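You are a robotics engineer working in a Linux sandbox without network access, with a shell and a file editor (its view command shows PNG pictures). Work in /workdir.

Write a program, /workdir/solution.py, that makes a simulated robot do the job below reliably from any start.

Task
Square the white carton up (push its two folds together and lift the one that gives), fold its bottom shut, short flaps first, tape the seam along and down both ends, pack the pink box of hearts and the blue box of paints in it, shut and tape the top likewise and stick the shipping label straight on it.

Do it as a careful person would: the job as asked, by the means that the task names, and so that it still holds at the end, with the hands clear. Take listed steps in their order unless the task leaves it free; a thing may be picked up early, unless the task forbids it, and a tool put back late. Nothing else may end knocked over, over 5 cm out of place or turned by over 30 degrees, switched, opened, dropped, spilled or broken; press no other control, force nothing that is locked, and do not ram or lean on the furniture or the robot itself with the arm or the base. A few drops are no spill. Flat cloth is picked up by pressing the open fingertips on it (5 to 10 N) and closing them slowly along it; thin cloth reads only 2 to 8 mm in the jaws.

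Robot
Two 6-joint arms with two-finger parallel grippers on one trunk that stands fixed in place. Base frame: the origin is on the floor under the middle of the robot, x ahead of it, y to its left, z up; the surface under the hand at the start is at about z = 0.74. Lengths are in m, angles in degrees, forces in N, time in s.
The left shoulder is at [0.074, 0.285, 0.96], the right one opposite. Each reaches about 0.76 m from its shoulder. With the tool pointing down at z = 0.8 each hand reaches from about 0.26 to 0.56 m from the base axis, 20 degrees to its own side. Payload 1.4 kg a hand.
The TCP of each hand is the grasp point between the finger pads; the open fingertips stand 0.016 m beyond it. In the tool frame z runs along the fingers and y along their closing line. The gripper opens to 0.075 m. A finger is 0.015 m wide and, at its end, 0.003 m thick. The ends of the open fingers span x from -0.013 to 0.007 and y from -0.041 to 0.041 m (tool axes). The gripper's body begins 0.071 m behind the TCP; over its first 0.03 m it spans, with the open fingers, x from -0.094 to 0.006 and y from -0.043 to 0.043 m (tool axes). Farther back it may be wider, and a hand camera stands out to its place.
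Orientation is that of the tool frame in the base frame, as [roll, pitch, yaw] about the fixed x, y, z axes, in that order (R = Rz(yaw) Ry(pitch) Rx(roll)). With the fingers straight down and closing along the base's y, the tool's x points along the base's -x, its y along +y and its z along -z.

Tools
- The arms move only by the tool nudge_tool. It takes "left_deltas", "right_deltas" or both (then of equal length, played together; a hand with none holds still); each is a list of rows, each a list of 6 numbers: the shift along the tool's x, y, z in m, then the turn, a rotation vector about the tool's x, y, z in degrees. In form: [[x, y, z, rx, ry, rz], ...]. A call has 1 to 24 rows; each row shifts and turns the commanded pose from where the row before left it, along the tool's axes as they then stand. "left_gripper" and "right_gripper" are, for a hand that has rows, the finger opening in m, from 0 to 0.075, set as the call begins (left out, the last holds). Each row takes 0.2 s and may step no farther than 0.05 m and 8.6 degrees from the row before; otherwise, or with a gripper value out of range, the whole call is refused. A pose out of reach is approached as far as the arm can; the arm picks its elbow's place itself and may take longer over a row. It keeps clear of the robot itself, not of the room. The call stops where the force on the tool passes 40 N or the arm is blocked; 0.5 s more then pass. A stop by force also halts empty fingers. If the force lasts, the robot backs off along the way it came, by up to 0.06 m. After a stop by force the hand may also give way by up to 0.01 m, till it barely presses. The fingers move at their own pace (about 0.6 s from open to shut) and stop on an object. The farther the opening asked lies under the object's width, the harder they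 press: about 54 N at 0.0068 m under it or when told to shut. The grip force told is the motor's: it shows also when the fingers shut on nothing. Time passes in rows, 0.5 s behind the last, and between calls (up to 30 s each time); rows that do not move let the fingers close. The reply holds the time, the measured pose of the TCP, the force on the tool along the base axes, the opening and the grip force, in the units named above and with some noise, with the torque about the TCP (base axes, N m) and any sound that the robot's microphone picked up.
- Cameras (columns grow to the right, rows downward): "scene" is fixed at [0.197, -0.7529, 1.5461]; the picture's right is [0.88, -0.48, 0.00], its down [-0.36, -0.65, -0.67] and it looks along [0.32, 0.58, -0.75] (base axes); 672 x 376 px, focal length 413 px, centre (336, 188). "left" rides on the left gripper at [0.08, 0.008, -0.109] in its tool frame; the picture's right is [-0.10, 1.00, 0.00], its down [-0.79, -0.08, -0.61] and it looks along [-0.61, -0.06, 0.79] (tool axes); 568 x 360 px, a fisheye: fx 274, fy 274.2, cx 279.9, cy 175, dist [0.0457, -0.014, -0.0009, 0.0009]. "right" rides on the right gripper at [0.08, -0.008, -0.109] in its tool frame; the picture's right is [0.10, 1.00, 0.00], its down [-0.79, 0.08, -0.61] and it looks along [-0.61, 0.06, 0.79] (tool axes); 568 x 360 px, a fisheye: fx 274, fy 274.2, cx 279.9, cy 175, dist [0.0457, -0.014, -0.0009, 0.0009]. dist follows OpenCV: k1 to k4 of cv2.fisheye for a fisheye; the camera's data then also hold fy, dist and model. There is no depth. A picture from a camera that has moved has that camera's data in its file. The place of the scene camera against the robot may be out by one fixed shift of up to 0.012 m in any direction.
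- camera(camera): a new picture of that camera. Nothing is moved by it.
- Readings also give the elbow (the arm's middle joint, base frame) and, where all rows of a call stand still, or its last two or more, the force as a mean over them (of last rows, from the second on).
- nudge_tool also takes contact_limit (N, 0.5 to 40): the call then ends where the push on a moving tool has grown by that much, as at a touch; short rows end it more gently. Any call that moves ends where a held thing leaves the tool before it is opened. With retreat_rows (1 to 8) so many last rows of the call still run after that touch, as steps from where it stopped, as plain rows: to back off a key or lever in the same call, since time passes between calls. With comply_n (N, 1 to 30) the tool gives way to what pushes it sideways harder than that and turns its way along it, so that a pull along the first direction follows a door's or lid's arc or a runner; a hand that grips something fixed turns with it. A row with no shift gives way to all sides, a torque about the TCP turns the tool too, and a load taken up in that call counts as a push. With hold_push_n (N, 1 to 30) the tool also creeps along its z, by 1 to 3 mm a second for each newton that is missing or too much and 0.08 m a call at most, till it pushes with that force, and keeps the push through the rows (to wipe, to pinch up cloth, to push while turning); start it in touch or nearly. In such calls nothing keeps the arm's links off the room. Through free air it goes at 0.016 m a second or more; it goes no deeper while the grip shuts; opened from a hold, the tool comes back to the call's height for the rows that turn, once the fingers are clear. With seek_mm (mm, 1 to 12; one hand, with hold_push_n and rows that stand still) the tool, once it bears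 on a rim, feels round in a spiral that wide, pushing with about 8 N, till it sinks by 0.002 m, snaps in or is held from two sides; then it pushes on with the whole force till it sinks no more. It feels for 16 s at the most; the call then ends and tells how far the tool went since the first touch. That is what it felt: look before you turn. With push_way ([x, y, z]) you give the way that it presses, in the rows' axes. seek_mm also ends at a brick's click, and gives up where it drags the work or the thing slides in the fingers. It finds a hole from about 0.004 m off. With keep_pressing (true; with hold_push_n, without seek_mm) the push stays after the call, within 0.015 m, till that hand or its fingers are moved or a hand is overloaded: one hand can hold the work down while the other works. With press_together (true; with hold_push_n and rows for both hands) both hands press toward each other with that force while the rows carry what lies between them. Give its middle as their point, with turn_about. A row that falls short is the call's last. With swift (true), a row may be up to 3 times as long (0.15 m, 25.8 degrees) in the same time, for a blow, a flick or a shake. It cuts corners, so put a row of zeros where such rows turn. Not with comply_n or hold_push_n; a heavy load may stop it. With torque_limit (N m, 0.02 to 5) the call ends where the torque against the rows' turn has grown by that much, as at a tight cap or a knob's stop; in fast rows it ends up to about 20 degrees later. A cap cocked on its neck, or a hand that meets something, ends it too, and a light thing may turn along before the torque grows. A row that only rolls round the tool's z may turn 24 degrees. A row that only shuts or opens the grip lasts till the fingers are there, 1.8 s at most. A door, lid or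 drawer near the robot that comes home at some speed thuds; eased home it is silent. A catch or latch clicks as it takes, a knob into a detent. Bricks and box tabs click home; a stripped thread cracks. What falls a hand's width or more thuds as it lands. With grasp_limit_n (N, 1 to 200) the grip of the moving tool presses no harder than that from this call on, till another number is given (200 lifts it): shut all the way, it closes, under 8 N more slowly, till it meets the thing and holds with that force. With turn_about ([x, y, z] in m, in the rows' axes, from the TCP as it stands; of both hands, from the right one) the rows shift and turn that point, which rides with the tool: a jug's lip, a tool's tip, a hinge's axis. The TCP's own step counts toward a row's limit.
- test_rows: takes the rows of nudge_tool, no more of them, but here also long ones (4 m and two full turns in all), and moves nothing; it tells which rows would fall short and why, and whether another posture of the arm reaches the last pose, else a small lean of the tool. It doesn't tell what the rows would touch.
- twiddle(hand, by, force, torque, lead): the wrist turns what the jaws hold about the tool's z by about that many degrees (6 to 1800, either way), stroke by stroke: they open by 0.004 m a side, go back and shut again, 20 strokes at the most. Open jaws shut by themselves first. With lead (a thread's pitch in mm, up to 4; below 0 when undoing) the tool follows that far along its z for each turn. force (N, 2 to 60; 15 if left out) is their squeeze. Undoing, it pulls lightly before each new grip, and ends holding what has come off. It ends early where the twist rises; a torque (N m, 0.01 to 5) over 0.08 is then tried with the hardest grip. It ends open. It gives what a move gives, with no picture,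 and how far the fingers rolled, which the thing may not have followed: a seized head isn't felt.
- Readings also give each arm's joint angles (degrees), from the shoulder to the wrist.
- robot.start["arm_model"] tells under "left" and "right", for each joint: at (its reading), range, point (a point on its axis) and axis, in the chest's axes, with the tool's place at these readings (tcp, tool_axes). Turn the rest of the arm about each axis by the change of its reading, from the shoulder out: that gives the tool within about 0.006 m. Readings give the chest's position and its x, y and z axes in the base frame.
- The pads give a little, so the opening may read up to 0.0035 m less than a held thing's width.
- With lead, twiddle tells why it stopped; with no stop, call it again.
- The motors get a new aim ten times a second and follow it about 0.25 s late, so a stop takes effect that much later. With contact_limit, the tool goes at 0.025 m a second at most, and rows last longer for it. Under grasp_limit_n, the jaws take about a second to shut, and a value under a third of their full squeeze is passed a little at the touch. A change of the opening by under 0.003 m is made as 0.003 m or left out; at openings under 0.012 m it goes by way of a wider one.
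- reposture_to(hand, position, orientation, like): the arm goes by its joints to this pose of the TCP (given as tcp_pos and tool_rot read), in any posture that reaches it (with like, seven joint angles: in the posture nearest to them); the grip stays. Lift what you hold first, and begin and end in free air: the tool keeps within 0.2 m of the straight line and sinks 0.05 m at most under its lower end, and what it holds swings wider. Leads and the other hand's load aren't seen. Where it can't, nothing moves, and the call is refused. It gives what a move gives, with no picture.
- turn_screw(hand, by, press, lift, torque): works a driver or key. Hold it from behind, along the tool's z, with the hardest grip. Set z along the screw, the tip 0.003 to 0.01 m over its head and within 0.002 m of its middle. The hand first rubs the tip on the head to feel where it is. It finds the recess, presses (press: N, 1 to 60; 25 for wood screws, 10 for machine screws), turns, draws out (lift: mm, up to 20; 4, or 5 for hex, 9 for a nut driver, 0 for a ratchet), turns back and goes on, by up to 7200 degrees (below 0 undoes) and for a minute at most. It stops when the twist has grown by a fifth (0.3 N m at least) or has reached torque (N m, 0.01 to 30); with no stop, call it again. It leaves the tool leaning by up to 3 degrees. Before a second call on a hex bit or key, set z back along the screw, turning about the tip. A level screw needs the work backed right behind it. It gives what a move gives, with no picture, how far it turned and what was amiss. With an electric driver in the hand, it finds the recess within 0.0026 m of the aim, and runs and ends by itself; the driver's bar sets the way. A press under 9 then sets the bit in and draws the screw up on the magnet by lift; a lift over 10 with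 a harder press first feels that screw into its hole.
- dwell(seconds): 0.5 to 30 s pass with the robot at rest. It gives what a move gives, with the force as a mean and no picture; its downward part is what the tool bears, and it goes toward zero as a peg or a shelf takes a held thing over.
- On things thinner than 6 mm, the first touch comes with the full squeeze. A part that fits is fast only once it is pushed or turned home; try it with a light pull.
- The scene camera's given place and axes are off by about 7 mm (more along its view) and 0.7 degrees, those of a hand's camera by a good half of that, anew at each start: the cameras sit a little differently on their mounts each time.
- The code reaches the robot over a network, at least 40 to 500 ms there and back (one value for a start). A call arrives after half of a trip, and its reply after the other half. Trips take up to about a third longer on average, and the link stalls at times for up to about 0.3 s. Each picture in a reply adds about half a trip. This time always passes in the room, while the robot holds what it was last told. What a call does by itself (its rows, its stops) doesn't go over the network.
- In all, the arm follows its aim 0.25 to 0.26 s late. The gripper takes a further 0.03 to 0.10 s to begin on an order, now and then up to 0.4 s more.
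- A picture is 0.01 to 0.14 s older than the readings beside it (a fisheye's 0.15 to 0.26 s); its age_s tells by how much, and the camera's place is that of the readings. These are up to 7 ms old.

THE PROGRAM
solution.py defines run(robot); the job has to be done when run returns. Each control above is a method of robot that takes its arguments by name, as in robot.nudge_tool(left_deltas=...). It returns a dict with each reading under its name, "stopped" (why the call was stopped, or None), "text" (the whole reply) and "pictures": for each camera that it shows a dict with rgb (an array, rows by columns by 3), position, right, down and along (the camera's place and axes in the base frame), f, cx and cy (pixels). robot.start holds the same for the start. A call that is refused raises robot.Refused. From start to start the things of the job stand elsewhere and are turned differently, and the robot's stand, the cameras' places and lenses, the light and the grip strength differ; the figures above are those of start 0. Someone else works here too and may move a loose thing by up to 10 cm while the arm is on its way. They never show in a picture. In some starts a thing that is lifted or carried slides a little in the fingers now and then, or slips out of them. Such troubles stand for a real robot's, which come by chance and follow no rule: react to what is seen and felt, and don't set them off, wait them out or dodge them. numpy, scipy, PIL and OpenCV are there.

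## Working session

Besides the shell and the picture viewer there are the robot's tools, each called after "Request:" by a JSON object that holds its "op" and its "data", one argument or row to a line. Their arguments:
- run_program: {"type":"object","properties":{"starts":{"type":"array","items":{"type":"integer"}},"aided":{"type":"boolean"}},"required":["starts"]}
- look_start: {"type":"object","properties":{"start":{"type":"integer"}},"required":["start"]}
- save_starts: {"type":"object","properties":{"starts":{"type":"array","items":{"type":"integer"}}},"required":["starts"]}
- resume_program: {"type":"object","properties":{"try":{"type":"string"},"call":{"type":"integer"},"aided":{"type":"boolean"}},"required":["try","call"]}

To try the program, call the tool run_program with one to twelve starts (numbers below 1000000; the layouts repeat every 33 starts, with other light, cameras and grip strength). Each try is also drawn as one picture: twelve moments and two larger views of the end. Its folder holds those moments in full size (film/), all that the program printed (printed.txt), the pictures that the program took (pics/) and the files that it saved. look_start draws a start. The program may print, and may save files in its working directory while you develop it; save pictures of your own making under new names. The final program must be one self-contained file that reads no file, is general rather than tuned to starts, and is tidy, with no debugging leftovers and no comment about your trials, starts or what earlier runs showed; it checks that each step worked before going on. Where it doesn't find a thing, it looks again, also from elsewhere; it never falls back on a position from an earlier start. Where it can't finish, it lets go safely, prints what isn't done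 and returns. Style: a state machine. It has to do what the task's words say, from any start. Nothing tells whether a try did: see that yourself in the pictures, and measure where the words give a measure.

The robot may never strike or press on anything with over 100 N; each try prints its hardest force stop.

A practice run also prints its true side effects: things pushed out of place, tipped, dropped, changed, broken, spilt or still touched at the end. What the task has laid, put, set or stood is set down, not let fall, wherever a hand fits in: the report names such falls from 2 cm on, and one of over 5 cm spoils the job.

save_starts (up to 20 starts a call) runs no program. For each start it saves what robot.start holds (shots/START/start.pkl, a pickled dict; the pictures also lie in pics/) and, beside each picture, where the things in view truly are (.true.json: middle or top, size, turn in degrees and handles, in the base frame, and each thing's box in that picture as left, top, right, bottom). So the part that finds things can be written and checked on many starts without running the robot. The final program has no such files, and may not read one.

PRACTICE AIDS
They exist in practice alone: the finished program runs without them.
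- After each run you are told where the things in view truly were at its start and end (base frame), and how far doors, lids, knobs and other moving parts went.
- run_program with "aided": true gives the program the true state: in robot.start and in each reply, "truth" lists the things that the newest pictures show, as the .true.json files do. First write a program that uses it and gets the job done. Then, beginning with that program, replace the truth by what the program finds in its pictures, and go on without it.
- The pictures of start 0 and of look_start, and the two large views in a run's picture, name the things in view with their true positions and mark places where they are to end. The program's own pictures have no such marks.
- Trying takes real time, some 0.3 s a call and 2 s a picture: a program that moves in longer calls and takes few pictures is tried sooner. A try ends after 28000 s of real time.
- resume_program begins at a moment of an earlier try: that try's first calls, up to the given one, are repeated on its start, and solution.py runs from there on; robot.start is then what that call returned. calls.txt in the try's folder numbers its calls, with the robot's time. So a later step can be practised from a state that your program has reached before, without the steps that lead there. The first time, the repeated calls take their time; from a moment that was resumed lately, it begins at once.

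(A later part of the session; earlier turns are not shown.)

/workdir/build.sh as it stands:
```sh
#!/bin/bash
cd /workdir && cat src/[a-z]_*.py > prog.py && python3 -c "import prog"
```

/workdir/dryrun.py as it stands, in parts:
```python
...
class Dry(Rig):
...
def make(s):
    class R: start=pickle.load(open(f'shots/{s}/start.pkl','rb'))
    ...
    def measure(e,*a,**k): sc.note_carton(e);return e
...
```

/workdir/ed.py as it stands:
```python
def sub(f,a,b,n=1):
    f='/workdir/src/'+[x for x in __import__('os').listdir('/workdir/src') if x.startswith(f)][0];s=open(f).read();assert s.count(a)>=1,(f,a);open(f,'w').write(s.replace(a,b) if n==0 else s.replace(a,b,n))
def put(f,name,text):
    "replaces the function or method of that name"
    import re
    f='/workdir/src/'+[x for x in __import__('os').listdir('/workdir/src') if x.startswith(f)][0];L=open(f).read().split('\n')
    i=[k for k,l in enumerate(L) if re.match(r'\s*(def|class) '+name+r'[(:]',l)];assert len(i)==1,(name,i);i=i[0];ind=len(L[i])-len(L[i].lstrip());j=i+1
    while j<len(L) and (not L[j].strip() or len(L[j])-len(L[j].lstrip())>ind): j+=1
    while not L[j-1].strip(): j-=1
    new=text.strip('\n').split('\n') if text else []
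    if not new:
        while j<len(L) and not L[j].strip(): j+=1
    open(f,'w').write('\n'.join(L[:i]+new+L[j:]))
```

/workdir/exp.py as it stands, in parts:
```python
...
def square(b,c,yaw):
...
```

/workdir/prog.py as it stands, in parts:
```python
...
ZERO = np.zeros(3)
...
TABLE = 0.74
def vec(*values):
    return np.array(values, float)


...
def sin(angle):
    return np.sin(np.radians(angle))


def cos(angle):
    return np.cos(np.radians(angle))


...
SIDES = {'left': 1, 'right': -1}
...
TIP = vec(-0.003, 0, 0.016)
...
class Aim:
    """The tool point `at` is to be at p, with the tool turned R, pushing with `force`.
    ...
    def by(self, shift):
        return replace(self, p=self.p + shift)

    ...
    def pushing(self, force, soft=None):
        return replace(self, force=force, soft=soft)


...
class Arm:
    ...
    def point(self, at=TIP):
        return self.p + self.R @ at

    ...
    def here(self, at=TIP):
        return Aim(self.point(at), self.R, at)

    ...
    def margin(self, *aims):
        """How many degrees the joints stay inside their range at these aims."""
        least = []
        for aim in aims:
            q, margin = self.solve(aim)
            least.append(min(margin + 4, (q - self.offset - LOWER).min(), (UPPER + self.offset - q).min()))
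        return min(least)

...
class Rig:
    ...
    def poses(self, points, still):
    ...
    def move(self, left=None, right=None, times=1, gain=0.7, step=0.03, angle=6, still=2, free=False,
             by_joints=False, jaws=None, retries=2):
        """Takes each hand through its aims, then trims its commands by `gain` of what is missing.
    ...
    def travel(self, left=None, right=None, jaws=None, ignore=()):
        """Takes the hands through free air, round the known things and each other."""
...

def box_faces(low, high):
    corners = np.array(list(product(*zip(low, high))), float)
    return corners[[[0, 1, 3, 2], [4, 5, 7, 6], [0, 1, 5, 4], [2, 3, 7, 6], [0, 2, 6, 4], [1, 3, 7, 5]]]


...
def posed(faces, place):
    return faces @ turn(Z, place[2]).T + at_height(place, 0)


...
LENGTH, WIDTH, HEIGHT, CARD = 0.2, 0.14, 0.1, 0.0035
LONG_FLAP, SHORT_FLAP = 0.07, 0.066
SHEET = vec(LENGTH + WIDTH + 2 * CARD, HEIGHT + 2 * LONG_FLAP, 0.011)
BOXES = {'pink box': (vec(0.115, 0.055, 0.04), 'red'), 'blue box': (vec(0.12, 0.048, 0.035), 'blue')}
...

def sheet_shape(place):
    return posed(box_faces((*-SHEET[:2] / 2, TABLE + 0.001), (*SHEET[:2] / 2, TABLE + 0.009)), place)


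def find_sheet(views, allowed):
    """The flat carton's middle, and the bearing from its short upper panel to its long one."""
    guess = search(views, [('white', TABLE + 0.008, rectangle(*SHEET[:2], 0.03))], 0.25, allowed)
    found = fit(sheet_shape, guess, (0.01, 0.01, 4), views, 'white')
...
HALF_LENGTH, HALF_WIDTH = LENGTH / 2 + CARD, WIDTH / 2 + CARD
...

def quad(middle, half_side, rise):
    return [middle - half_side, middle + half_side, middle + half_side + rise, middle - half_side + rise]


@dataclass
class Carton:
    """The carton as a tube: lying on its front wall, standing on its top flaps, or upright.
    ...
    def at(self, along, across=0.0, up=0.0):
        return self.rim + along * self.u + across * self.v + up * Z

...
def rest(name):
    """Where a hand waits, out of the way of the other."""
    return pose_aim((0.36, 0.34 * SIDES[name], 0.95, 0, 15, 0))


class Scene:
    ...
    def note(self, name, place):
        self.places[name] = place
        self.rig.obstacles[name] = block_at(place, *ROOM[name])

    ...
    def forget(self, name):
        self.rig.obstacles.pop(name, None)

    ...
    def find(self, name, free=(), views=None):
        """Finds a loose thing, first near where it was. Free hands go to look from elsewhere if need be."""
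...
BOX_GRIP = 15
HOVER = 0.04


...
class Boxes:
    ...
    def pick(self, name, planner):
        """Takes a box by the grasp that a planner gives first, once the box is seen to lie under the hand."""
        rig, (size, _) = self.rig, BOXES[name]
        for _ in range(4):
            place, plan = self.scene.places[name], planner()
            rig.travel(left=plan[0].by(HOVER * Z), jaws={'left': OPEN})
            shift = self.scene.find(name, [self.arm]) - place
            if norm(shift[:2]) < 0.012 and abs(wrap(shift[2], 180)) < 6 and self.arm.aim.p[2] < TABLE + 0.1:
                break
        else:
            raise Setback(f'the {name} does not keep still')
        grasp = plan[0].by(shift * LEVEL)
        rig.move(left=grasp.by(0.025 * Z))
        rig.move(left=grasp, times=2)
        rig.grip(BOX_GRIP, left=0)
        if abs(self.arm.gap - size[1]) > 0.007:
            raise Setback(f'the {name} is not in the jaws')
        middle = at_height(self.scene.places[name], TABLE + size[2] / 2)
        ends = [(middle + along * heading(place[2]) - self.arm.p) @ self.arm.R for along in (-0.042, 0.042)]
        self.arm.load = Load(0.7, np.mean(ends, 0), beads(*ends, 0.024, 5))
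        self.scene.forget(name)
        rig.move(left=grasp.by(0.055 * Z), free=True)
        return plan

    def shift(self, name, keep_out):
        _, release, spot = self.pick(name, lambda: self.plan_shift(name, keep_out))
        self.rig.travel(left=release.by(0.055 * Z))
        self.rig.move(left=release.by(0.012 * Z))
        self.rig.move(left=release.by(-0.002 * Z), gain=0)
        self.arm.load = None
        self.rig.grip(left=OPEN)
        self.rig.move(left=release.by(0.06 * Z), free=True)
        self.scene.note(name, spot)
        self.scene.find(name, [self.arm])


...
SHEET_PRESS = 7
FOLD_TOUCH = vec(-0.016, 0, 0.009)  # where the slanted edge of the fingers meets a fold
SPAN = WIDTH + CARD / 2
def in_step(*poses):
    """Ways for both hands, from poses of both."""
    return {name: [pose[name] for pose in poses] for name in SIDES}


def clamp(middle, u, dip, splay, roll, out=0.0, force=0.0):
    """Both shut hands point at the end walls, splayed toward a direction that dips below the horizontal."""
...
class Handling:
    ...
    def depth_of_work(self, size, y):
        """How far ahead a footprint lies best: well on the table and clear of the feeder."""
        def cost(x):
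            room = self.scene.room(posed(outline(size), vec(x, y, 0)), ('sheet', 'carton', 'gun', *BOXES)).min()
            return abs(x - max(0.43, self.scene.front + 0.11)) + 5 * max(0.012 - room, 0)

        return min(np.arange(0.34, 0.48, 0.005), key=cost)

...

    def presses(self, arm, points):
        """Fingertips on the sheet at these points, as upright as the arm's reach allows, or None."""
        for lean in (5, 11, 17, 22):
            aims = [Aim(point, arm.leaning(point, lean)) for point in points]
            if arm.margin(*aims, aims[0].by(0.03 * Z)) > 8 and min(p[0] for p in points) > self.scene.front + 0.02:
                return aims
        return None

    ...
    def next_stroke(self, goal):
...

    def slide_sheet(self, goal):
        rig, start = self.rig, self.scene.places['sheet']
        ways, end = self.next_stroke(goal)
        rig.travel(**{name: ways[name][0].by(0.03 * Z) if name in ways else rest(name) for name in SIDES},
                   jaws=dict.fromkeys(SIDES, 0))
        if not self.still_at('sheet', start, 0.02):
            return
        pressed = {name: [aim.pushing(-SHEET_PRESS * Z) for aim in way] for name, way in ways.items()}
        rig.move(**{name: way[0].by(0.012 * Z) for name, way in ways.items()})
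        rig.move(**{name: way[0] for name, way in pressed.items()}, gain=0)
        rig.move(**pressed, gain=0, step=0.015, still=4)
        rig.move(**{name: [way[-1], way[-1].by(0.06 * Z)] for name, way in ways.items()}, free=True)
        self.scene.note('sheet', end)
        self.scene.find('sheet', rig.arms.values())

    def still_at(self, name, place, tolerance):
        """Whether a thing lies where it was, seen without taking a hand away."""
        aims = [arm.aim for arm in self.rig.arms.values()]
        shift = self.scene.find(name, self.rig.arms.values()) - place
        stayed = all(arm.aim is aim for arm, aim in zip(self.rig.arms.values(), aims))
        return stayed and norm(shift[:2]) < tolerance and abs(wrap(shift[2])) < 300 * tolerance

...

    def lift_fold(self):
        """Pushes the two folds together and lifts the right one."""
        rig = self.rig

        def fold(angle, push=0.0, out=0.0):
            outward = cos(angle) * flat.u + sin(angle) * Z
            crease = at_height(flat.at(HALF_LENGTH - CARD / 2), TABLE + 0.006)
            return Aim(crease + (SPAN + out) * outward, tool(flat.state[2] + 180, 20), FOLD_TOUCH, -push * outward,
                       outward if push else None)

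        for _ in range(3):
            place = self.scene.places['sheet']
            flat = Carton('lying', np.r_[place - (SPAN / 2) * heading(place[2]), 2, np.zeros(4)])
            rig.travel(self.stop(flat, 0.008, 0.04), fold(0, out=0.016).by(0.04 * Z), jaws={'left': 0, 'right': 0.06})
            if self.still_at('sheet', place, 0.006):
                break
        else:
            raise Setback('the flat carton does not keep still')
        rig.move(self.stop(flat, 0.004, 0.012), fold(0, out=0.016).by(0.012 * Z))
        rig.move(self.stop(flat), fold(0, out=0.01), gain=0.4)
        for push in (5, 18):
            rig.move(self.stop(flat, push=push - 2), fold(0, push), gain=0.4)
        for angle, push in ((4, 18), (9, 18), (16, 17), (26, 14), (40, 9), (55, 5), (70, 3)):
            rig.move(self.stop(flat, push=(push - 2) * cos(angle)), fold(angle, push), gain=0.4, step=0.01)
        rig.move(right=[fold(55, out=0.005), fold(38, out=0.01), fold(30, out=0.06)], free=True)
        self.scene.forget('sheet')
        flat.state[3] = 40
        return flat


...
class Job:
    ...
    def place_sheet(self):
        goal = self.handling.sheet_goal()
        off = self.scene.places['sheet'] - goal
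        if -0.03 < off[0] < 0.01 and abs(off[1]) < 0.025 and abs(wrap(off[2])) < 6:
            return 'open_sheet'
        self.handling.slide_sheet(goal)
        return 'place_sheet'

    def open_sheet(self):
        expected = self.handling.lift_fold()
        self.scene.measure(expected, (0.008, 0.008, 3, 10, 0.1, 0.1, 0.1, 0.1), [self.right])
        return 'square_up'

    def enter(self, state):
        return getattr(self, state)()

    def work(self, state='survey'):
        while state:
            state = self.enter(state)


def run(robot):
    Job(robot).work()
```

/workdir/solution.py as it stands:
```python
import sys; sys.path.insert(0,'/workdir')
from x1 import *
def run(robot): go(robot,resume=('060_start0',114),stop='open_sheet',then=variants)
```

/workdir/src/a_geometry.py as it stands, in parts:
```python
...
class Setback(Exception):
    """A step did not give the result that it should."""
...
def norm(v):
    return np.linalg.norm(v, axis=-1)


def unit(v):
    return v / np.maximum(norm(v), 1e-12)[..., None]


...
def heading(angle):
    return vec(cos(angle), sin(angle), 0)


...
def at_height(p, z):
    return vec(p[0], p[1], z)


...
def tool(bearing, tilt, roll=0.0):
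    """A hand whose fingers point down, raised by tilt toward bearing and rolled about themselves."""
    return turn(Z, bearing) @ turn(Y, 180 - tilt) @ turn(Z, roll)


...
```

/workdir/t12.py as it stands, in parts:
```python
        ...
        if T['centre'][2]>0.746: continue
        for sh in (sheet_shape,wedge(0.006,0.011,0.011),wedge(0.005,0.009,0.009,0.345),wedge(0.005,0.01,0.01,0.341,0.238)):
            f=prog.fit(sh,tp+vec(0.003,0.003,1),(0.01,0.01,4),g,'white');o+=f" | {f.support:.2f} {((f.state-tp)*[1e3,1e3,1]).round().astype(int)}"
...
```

```bash
cd /workdir && cat > e1.py <<'E'
from ed import *
sub('e',"SHEET = vec(LENGTH + WIDTH + 2 * CARD, HEIGHT + 2 * LONG_FLAP, 0.011)","SHEET = vec(LENGTH + WIDTH + CARD, HEIGHT + 2 * LONG_FLAP, 0.011)")
put('e','sheet_shape','''
def sheet_shape(place):
    """The two upper panels of the flat carton."""
    left, crease, right = vec(-SHEET[0] / 2, 0, 0.006), vec(WIDTH - SHEET[0] / 2, 0, 0.011), vec(SHEET[0] / 2, 0, 0.011)
    half = SHEET[1] / 2 * Y
    return posed(np.array([quad(left, half, crease - left), quad(crease, half, right - crease)]) + TABLE * Z, place)
''')
put('f','quad','')
sub('d','def box_faces(','''def quad(middle, half_side, rise):
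    return [middle - half_side, middle + half_side, middle + half_side + rise, middle - half_side + rise]


def box_faces(''')
sub('h',"rig.move(left=grasp.by(0.055 * Z), free=True)","rig.move(left=grasp.by(CARRY * Z), free=True)")
sub('h',"self.rig.travel(left=release.by(0.055 * Z))","self.rig.travel(left=release.by(CARRY * Z))")
sub('h',"HOVER = 0.04\n","HOVER, CARRY = 0.04, 0.045\n")
sub('i',"FOLD_TOUCH = vec(-0.016, 0, 0.009)  # where the slanted edge of the fingers meets a fold","FRONT_CORNER = vec(-0.013, 0, 0.016)  # of the fingertips")
put('i','slide_sheet','''
    def slide_sheet(self, goal):
        rig, start = self.rig, self.scene.places['sheet']
        ways, end = self.next_stroke(goal)
        rig.travel(**{name: ways[name][0].by(0.03 * Z) if name in ways else rest(name) for name in SIDES},
                   jaws=dict.fromkeys(SIDES, 0))
        if not self.still_at('sheet', start, 0.02):
            return
        rig.move(**{name: way[0].by(0.01 * Z) for name, way in ways.items()})
        rig.move(**{name: way[0].pushing(-SHEET_PRESS * Z) for name, way in ways.items()}, gain=0)
        rig.move(**{name: [aim.pushing(2 * unit(aim.p - way[0].p) - SHEET_PRESS * Z, Z) for aim in way[1:]]
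                    for name, way in ways.items()}, times=3, step=0.015)
        rig.move(**{name: rig.arms[name].here().by(0.06 * Z) for name in ways}, free=True)
        self.scene.note('sheet', end)
        self.scene.find('sheet', rig.arms.values())
''')
put('i','stop','''
    def stop(self, carton, tilt, out):
        """The left fingertips on the table beside the left fold."""
        return Aim(at_height(carton.at(-HALF_LENGTH - out), TABLE + 0.002), tool(carton.state[2], tilt, -90))

    def set_down(self, **aims):
        """Sets fingertips straight down on the table; gives where they stand."""
        self.rig.move(**{name: aim.by(0.007 * Z) for name, aim in aims.items()}, times=2)
        self.rig.move(**aims, gain=0)
        self.rig.move(**{name: aim.pushing(-3 * Z) for name, aim in aims.items()}, gain=0)
        return [self.rig.arms[name].here(aim.at) for name, aim in aims.items()]
''')
put('i','lift_fold','''
    def lift_fold(self, tilt):
        """Pushes the two folds together and lifts the right one. Gives the tube as it is then expected."""
        rig = self.rig
        for _ in range(3):
            place = self.scene.places['sheet']
            tube = Carton('lying', np.r_[place - (WIDTH / 2) * heading(place[2]), 25, np.zeros(4)])
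            u, stop = tube.u, self.stop(tube, 38, 0.007)
            poke = Aim(at_height(tube.at(HALF_LENGTH + WIDTH + 0.012), TABLE + 0.02 * sin(tilt)),
                       tool(place[2] + 180, tilt), FRONT_CORNER)
            rig.travel(stop.by(0.04 * Z), poke.by(0.04 * Z), jaws={'left': 0, 'right': 0.06})
            if self.still_at('sheet', place, 0.004):
                break
        else:
            raise Setback('the flat carton does not keep still')
        stop, poke = self.set_down(left=stop, right=poke)
        rig.move(right=poke.by(0.001 * Z), gain=0)
        rig.move(stop.pushing(-3 * Z), poke.by(0.001 * Z - 0.02 * u).pushing(-2 * u), gain=0.3, step=0.01)
        rig.move(stop.pushing(5 * u - 3 * Z), self.right.aim.pushing(-8 * u, u), gain=0.3, times=2)
        hinge = self.right.point(FRONT_CORNER) - SPAN * u
        self.scene.forget('sheet')
        for angle, push in ((3, 10), (5, 14), (7, 18), (11, 19), (18, 17), (28, 12), (42, 7), (58, 4), (76, 2.5)):
            outward, onward = cos(angle) * u + sin(angle) * Z, cos(angle) * Z - sin(angle) * u
            rig.move(stop.pushing(max(push * cos(angle) - 2, 0) * u - 3 * Z),
                     Aim(hinge + SPAN * outward, poke.R, poke.at, 0.7 * onward - push * outward, outward),
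                     gain=0.4, step=0.012, angle=3)
        rig.move(stop, [replace(poke, p=hinge + radius * (cos(angle) * u + sin(angle) * Z))
                        for angle, radius in ((58, SPAN), (40, SPAN + 0.01), (32, SPAN + 0.05))], free=True)
        rig.move(left=stop.by(0.03 * Z - 0.02 * u), free=True)
        return tube

    def over_bend(self, tube):
        """Leans the tube over so far that it springs back square. The right jaws straddle its upper corner."""
        rig, u, start = self.rig, tube.u, tube.state[3]
        hinge, gap, tilt = at_height(tube.at(HALF_LENGTH - CARD / 2), TABLE + CARD / 2), 0.05, 30

        def corner(angle, out=0.0, press=0.0):
            behind = gap * (cos(tilt) + sin(tilt) * cos(max(angle, 60)) / sin(max(angle, 60)))
            p = hinge + SPAN * (cos(angle) * u + sin(angle) * Z) + (CARD / 2 + out - behind) * u
            return Aim(p + (0.006 * (press == 0) + out) * Z, tool(tube.state[2] + 180, tilt, 90), TIP - gap / 2 * Y,
                       -press * Z)

        stop = self.stop(tube, 50, 0.006)
        rig.travel(stop.by(0.04 * Z - 0.02 * u), corner(start, 0.035), jaws={'left': 0, 'right': gap})
        stop = self.set_down(left=stop)[0].pushing(-3 * Z)
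        rig.move(right=corner(start, 0.008))
        for angles in np.array_split(np.linspace(start, 108, 12), 3):
            rig.move(right=[corner(angle) for angle in angles], gain=0.5, step=0.015)
        rig.move(right=corner(110, press=3), gain=0.3)
        rig.move(left=[stop.pushing(ZERO).by(0.006 * Z - 0.012 * u), stop.pushing(ZERO).by(0.03 * Z - 0.12 * u)],
                 free=True)
        for angle in (120, 130, 137):
            rig.move(right=corner(angle, press=3), gain=0.4, step=0.012)
        rig.move(right=[corner(angle) for angle in (125, 110, 95, 80)] + [corner(76, 0.04)], free=True, step=0.02)
        return replace(tube, state=np.r_[tube.state[:3], 84, np.zeros(4)])

    def tumble(self, carton, grasp, grasp_height, poses, landing):
        """Lifts the carton between both hands, turns it through poses of the clamp, and sets it down at a point."""
        rig, u = self.rig, carton.u
        grasp = at_height(grasp, grasp_height)
        rig.travel(**clamp(grasp + 0.01 * Z, u, 50, 25, -10, 0.025), jaws=dict.fromkeys(SIDES, 0))
        rig.move(**clamp(grasp, u, *poses[0], 0.01), times=2)
        for force in (3, 7):
            rig.move(**clamp(grasp, u, *poses[0], 0, force), gain=0)
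        out = norm(self.left.point() - self.right.point()) / 2 - HALF_LENGTH
        if abs(out) > 0.012:
            raise Setback('the carton is not between the hands')
        self.scene.forget('carton')
        high = at_height(landing, max(landing[2] + 0.025, 0.895))
        rig.move(**clamp(high, u, *poses[0], out, 7), gain=0, step=0.015)
        for part in np.array_split(poses[1:], 4):
            rig.move(**in_step(*[clamp(high, u, *pose, out, 7) for pose in part]), gain=0)
        rig.move(**clamp(landing + 0.015 * Z, u, *poses[-1], out, 7), gain=0, step=0.015)
        rig.move(**clamp(landing - 0.008 * Z, u, *poses[-1], out, 7), gain=0)
        rig.move(**clamp(landing, u, *poses[-1], 0.01), free=True)
        rig.move(**in_step(clamp(landing, u, *poses[-1], 0.03), clamp(landing + 0.03 * Z, u, 62, 28, poses[-1][2] - 25, 0.05)),
                 free=True)

    def stand_up(self, tube, goal):
        """Stands the lying tube on its top flaps, with its middle at the goal."""
        middle = tube.at(HALF_WIDTH * cos(tube.state[3]))
        self.tumble(tube, middle - 0.03 * tube.v, TABLE + HALF_WIDTH, np.linspace((50, 15, -15), (65, 15, 75), 13),
                    at_height(goal, TABLE + SHEET[1] / 2 + 0.03))
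        return Carton('bottom up', np.r_[goal[:2], tube.state[2:4], np.zeros(4)])
''')
put('z','open_sheet','''
    def open_sheet(self):
        self.look_at_tube(self.handling.lift_fold(22))
        return 'square_up'

    def look_at_tube(self, expected):
        shifts = [np.r_[shift * expected.u[:2], np.zeros(6)] for shift in (-0.06, -0.03, 0.03)]
        return self.scene.measure(expected, (0.008, 0.008, 3, 10, 0.1, 0.1, 0.1, 0.1), [self.right],
                                  expected.state + shifts)

    def square_up(self):
        if 76 < self.scene.carton.state[3] < 104:
            return 'stand_up'
        self.look_at_tube(self.handling.over_bend(self.scene.carton))
        return 'square_up'

    def stand_up(self):
        expected = self.handling.stand_up(self.scene.carton, self.handling.carton_goal())
        self.scene.measure(expected, (0.012, 0.012, 5, 8, 3, 3, 3, 3), [self.left, self.right])
        return 'centre_carton'
''')
sub('i',"    def presses(",'''    def carton_goal(self):
        return vec(self.depth_of_work(vec(0.22, 0.3), -0.05), -0.05, -90)

    def presses(''')
E
python3 e1.py && ./build.sh && python3 dryrun.py centre_carton 0 3 9 14 23 27 2>&1 | tail -12
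```

```text
0 7s 2 2 [0.2  0.39] [  0.36  -0.08 -90.  ] [  0.4    0.32 -90.  ] [  0.28   0.32 -36.  ] margin -3 r tumble:1548 | pink box -3 l tumble:1540 | table 3 l shift:1351
3 7s 2 1 [0.23 0.52] [  0.41  -0.08 -90.  ] [  0.39   0.34 -54.  ] [  0.29   0.34 -72.  ] margin 0 r tumble:1548 | table 4 l shift:1351
9 8s 2 1 [0.3  0.54] [  0.43  -0.08 -90.  ] [  0.36   0.4  -72.  ] [  0.46   0.36 -72.  ] margin 1 r tumble:1548 | table 4 l shift:1351
14 7s 2 2 [0.32 0.52] [  0.44  -0.08 -90.  ] [  0.46   0.36 -72.  ] [  0.38   0.34 -72.  ] margin 1 r tumble:1548 | table 3 l shift:1351
23 6s 2 2 [0.3  0.34] [  0.43  -0.08 -90.  ] [0.52 0.29 0.  ] [0.38 0.29 0.  ] margin 1 r tumble:1548 | blue box 6 l tumble:1540 | pink box -2 l tumble:1540 | table 4 l shift:1351
27 7s 2 2 [0.19 0.38] [  0.37  -0.08 -90.  ] [  0.41   0.32 -36.  ] [  0.27   0.32 -36.  ] margin -1 r tumble:1548 | table 4 l shift:1351
```

```bash
cd /workdir && sed -n 1548p prog.py; cat > t13.py <<'E'
from dryrun import *
job=make(0);L,R=job.left,job.right;u=-Y
for x in (0.38,0.43,0.47):
  for y in (0,-0.02,-0.04):
    o=[]
    for z,K,out in ((0.8135,(50,15,-15),0),(0.915,(50,15,-15),0),(0.915,(57,15,30),0),(0.915,(65,15,75),0),(0.89,(65,15,75),0.03),(0.92,(62,28,50),0.05)):
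        c=clamp(vec(x,y,z),u,*K,out);o.append((round(L.margin(c['left'])),round(R.margin(c['right']))))
    print(x,y,o,R.angles(clamp(vec(x,y,0.915),u,50,15,-15)['right']).round(),R.angles(clamp(vec(x,y,0.915),u,65,15,75)['right']).round())
E
python3 t13.py
```

```text
        rig.move(**clamp(high, u, *poses[0], out, 7), gain=0, step=0.015)
0.38 0 [(18, 18), (18, 18), (17, 17), (15, 15), (13, 13), (26, 26)] [  7.   7. 151. -33.  20. -90.] [  4.  18. 128.  -3.  17.  -3.]
0.38 -0.02 [(15, 15), (22, 15), (20, 14), (17, 13), (14, 12), (28, 24)] [  2.   6. 149. -21.  17. -99.] [  1.  18. 125.  10.  15. -13.]
0.38 -0.04 [(10, 6), (23, 6), (23, 12), (20, 12), (16, 12), (30, 23)] [  -2.    6.  146.   -5.   14. -112.] [ -3.  20. 120.  25.  14. -26.]
0.43 0 [(17, 17), (17, 17), (16, 16), (15, 15), (13, 13), (26, 26)] [  6.  16. 139. -28.  19. -92.] [  3.  27. 114.   4.  17.  -4.]
0.43 -0.02 [(20, 14), (20, 14), (19, 14), (17, 13), (14, 12), (27, 24)] [   2.   15.  137.  -18.   16. -100.] [  0.  27. 111.  15.  15. -13.]
0.43 -0.04 [(23, 7), (23, 7), (21, 12), (19, 12), (16, 12), (29, 23)] [  -2.   15.  134.   -4.   14. -111.] [ -3.  29. 107.  28.  14. -24.]
0.47 0 [(17, 17), (17, 17), (16, 16), (15, 15), (13, 13), (26, 26)] [  5.  22. 129. -23.  19. -93.] [  3.  34. 102.   9.  17.  -5.]
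0.47 -0.02 [(19, 14), (19, 14), (18, 14), (16, 13), (14, 12), (27, 25)] [   2.   22.  127.  -14.   16. -100.] [  0.  35.  99.  20.  15. -14.]
0.47 -0.04 [(22, 8), (22, 8), (20, 12), (18, 12), (15, 12), (29, 24)] [  -2.   22.  124.   -2.   14. -110.] [ -2.  37.  95.  32.  14. -23.]
```

```bash
cd /workdir && for r in 054 055 056; do echo "-- $r"; grep -v "^import\|^from" runs/${r}_*/solution.py | cut -c1-220 | head -24; done; grep -n "def move" -A2 ctl.py; grep -n "def cframe" -A14 ctl.py
```

```text
-- 054
def run(robot):
    b=Rig(robot,('050_start18',202));r=b.right;l=b.left
    if not DRY: b.snap('scene')
    c,u,v=cframe(b,default=(P(0.40,-0.10,0.914),-86))
    b.travel(left=Aim(P(0.36,0.2,0.92),tool(-20,15)))
    pick(b,P(0.339,0.122,0),27,0.78);put(b,P(0.33,0.36,0),0,0.78)
    b.travel(right=Aim(P(0.38,-0.36,0.93),tool(40,45,0)),left=Aim(P(0.40,0.14,0.94),tool(-65,60,0)))
    m=P(0.39,0,0.842)
    shove(b,c-Z*0.06,u,m+Z*0.012,U)
    if not DRY: c,u,v=cframe(b);print(c,azim(u));m=c-Z*0.07
    flip(b,m,U)
    b.travel(right=Aim(P(0.30,-0.40,0.93),tool(0,20,0)),left=Aim(P(0.36,0.25,0.95),tool(-40,30,0)))
    b.snap('scene','left')
    if not DRY: c,u,v=cframe(b,'top');print(c,azim(u))
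    else: c,u=m,U
    pick(b,P(0.33,0.36,0),0,0.78);pack(b,c,u,0.79)
    b.travel(left=Aim(P(0.36,0.25,0.95),tool(-40,20,0)))
    pick(b,P(0.488,0.243,0),8,0.775);pack(b,c,u,0.825)
    b.travel(left=Aim(P(0.36,0.15,0.99),tool(-60,20,0)));b.snap('left')
-- 055
def run(robot):
    b=Rig(robot,('054_start18',240));r=b.right;l=b.left
    st=[P(0.376,0,0.844),-88]
    def where():
        if not DRY: b.snap('scene')
        c,u,v=cframe(b,'top',st)
        if not DRY and 'white carton back top flap' not in truth(b.last): print('guess')
        return c*[1,1,0]+Z*0.844,u,v
    c,u,v=where()
    for name,top,p,az in (('pink box of hearts',0.79,P(0.326,0.359,0),2),('blue box of paints',0.825,P(0.488,0.243,0),8)):
        b.travel(left=Aim(p+Z*0.88,outward('left',p,az,12)),grip={'left':0.075})
        if not DRY: b.snap('left','scene');t=truth(b.last)[name];p=P(*t['centre']);az=(t['yaw']%180)-90;print(p,az)
        pick(b,p,az,top=0.78 if top<0.8 else 0.775);pack(b,c,u,top)
        if not DRY: print(truth(b.last).get(name,{}).get('centre'))
        b.travel(left=Aim(P(0.36,0.25,0.95),tool(-40,20,0)))
    b.travel(right=Aim(P(0.38,-0.26,0.90),tool(40,45,0)),left=Aim(P(0.40,0.2,0.90),tool(-65,50,0)))
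    shove(b,c-Z*0.035,u,P(0.40,-0.07,0.809),Rz(-88)[:,0]);st[0]=P(0.4,-0.07,0.844)
    b.move(left=l.aim.by(Z*0.14+P(0,0.03,0)),right=r.aim.by(Z*0.14-P(0,0.03,0)),free=True)
    shortflaps(b,where);b.snap('left')
    longflaps(b,where);b.snap('left','scene')
-- 056
def run(robot):
    b=Rig(robot,('054_start18',240));r=b.right;l=b.left
    st=[P(0.376,0,0.844),-88]
    def where():
        if not DRY: b.snap('scene')
        c,u,v=cframe(b,'top',st)
        if not DRY and 'white carton back top flap' not in truth(b.last): print('guess')
        return c*[1,1,0]+Z*0.844,u,v
    c,u,v=where()
    for name,top,p,az in (('pink box of hearts',0.79,P(0.326,0.359,0),2),('blue box of paints',0.825,P(0.488,0.243,0),8)):
        b.travel(left=Aim(p+Z*0.88,outward('left',p,az,12)),grip={'left':0.075})
        def look():
            if DRY: return p,az
            b.snap('left','scene');t=truth(b.last)[name];print(t['centre']);return P(*t['centre']),(t['yaw']%180)-90
        pick(b,look,top=0.78 if top<0.8 else 0.775);pack(b,c,u,top)
        if not DRY: print(truth(b.last).get(name,{}).get('centre'))
        b.travel(left=Aim(P(0.36,0.25,0.95),tool(-40,20,0)))
    b.travel(right=Aim(P(0.38,-0.26,0.90),tool(40,45,0)),left=Aim(P(0.40,0.2,0.90),tool(-65,50,0)))
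    shove(b,c-Z*0.035,u,P(0.40,-0.07,0.809),Rz(-88)[:,0]);st[0]=P(0.4,-0.07,0.844)
    b.move(left=l.aim.by(Z*0.14+P(0,0.03,0)),right=r.aim.by(Z*0.14-P(0,0.03,0)),free=True)
    shortflaps(b,where);b.snap('left')
    longflaps(b,where);b.snap('left')
    takegun(b,P(0.36,-0.53,0.769),65);tape(b,where);putgun(b,P(0.36,-0.53,0.769),65)
    b.travel(left=Aim(P(0.40,0.10,0.90),tool(-85,45)),grip={'left':0.075});b.snap('left','scene')
88:    def move(s,n=1,gain=0.7,step=0.03,turn=6,still=2,free=False,by_joints=False,grip=None,tag=None,left=None,right=None,again=2,**kw):
89-        ways={h:w if isinstance(w,list) else [w] for h,w in (('left',left),('right',right)) if w is not None}
90-        legs=max(map(len,ways.values()))
158:def cframe(b,end='bottom',default=None):
159-    if DRY: return default[0],Rz(default[1])[:,0],Rz(default[1])[:,1]
160-    T=truth(b.last);g={k:T.get(f'white carton {k} {end} flap') for k in ('front','back','left','right')}
161-    pv={k:P(*t['pivot']) for k,t in g.items() if t}
162-    c=(pv['front']+pv['back'])/2 if 'front' in pv and 'back' in pv else (pv['left']+pv['right'])/2+0.004*Z
163-    u=unit(P(*(g['back'] or g['front'])['axis'])*[1,1,0])
164-    if u[0]-u[1]<0: u=-u
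165-    return c,u,np.cross(Z,u)
```

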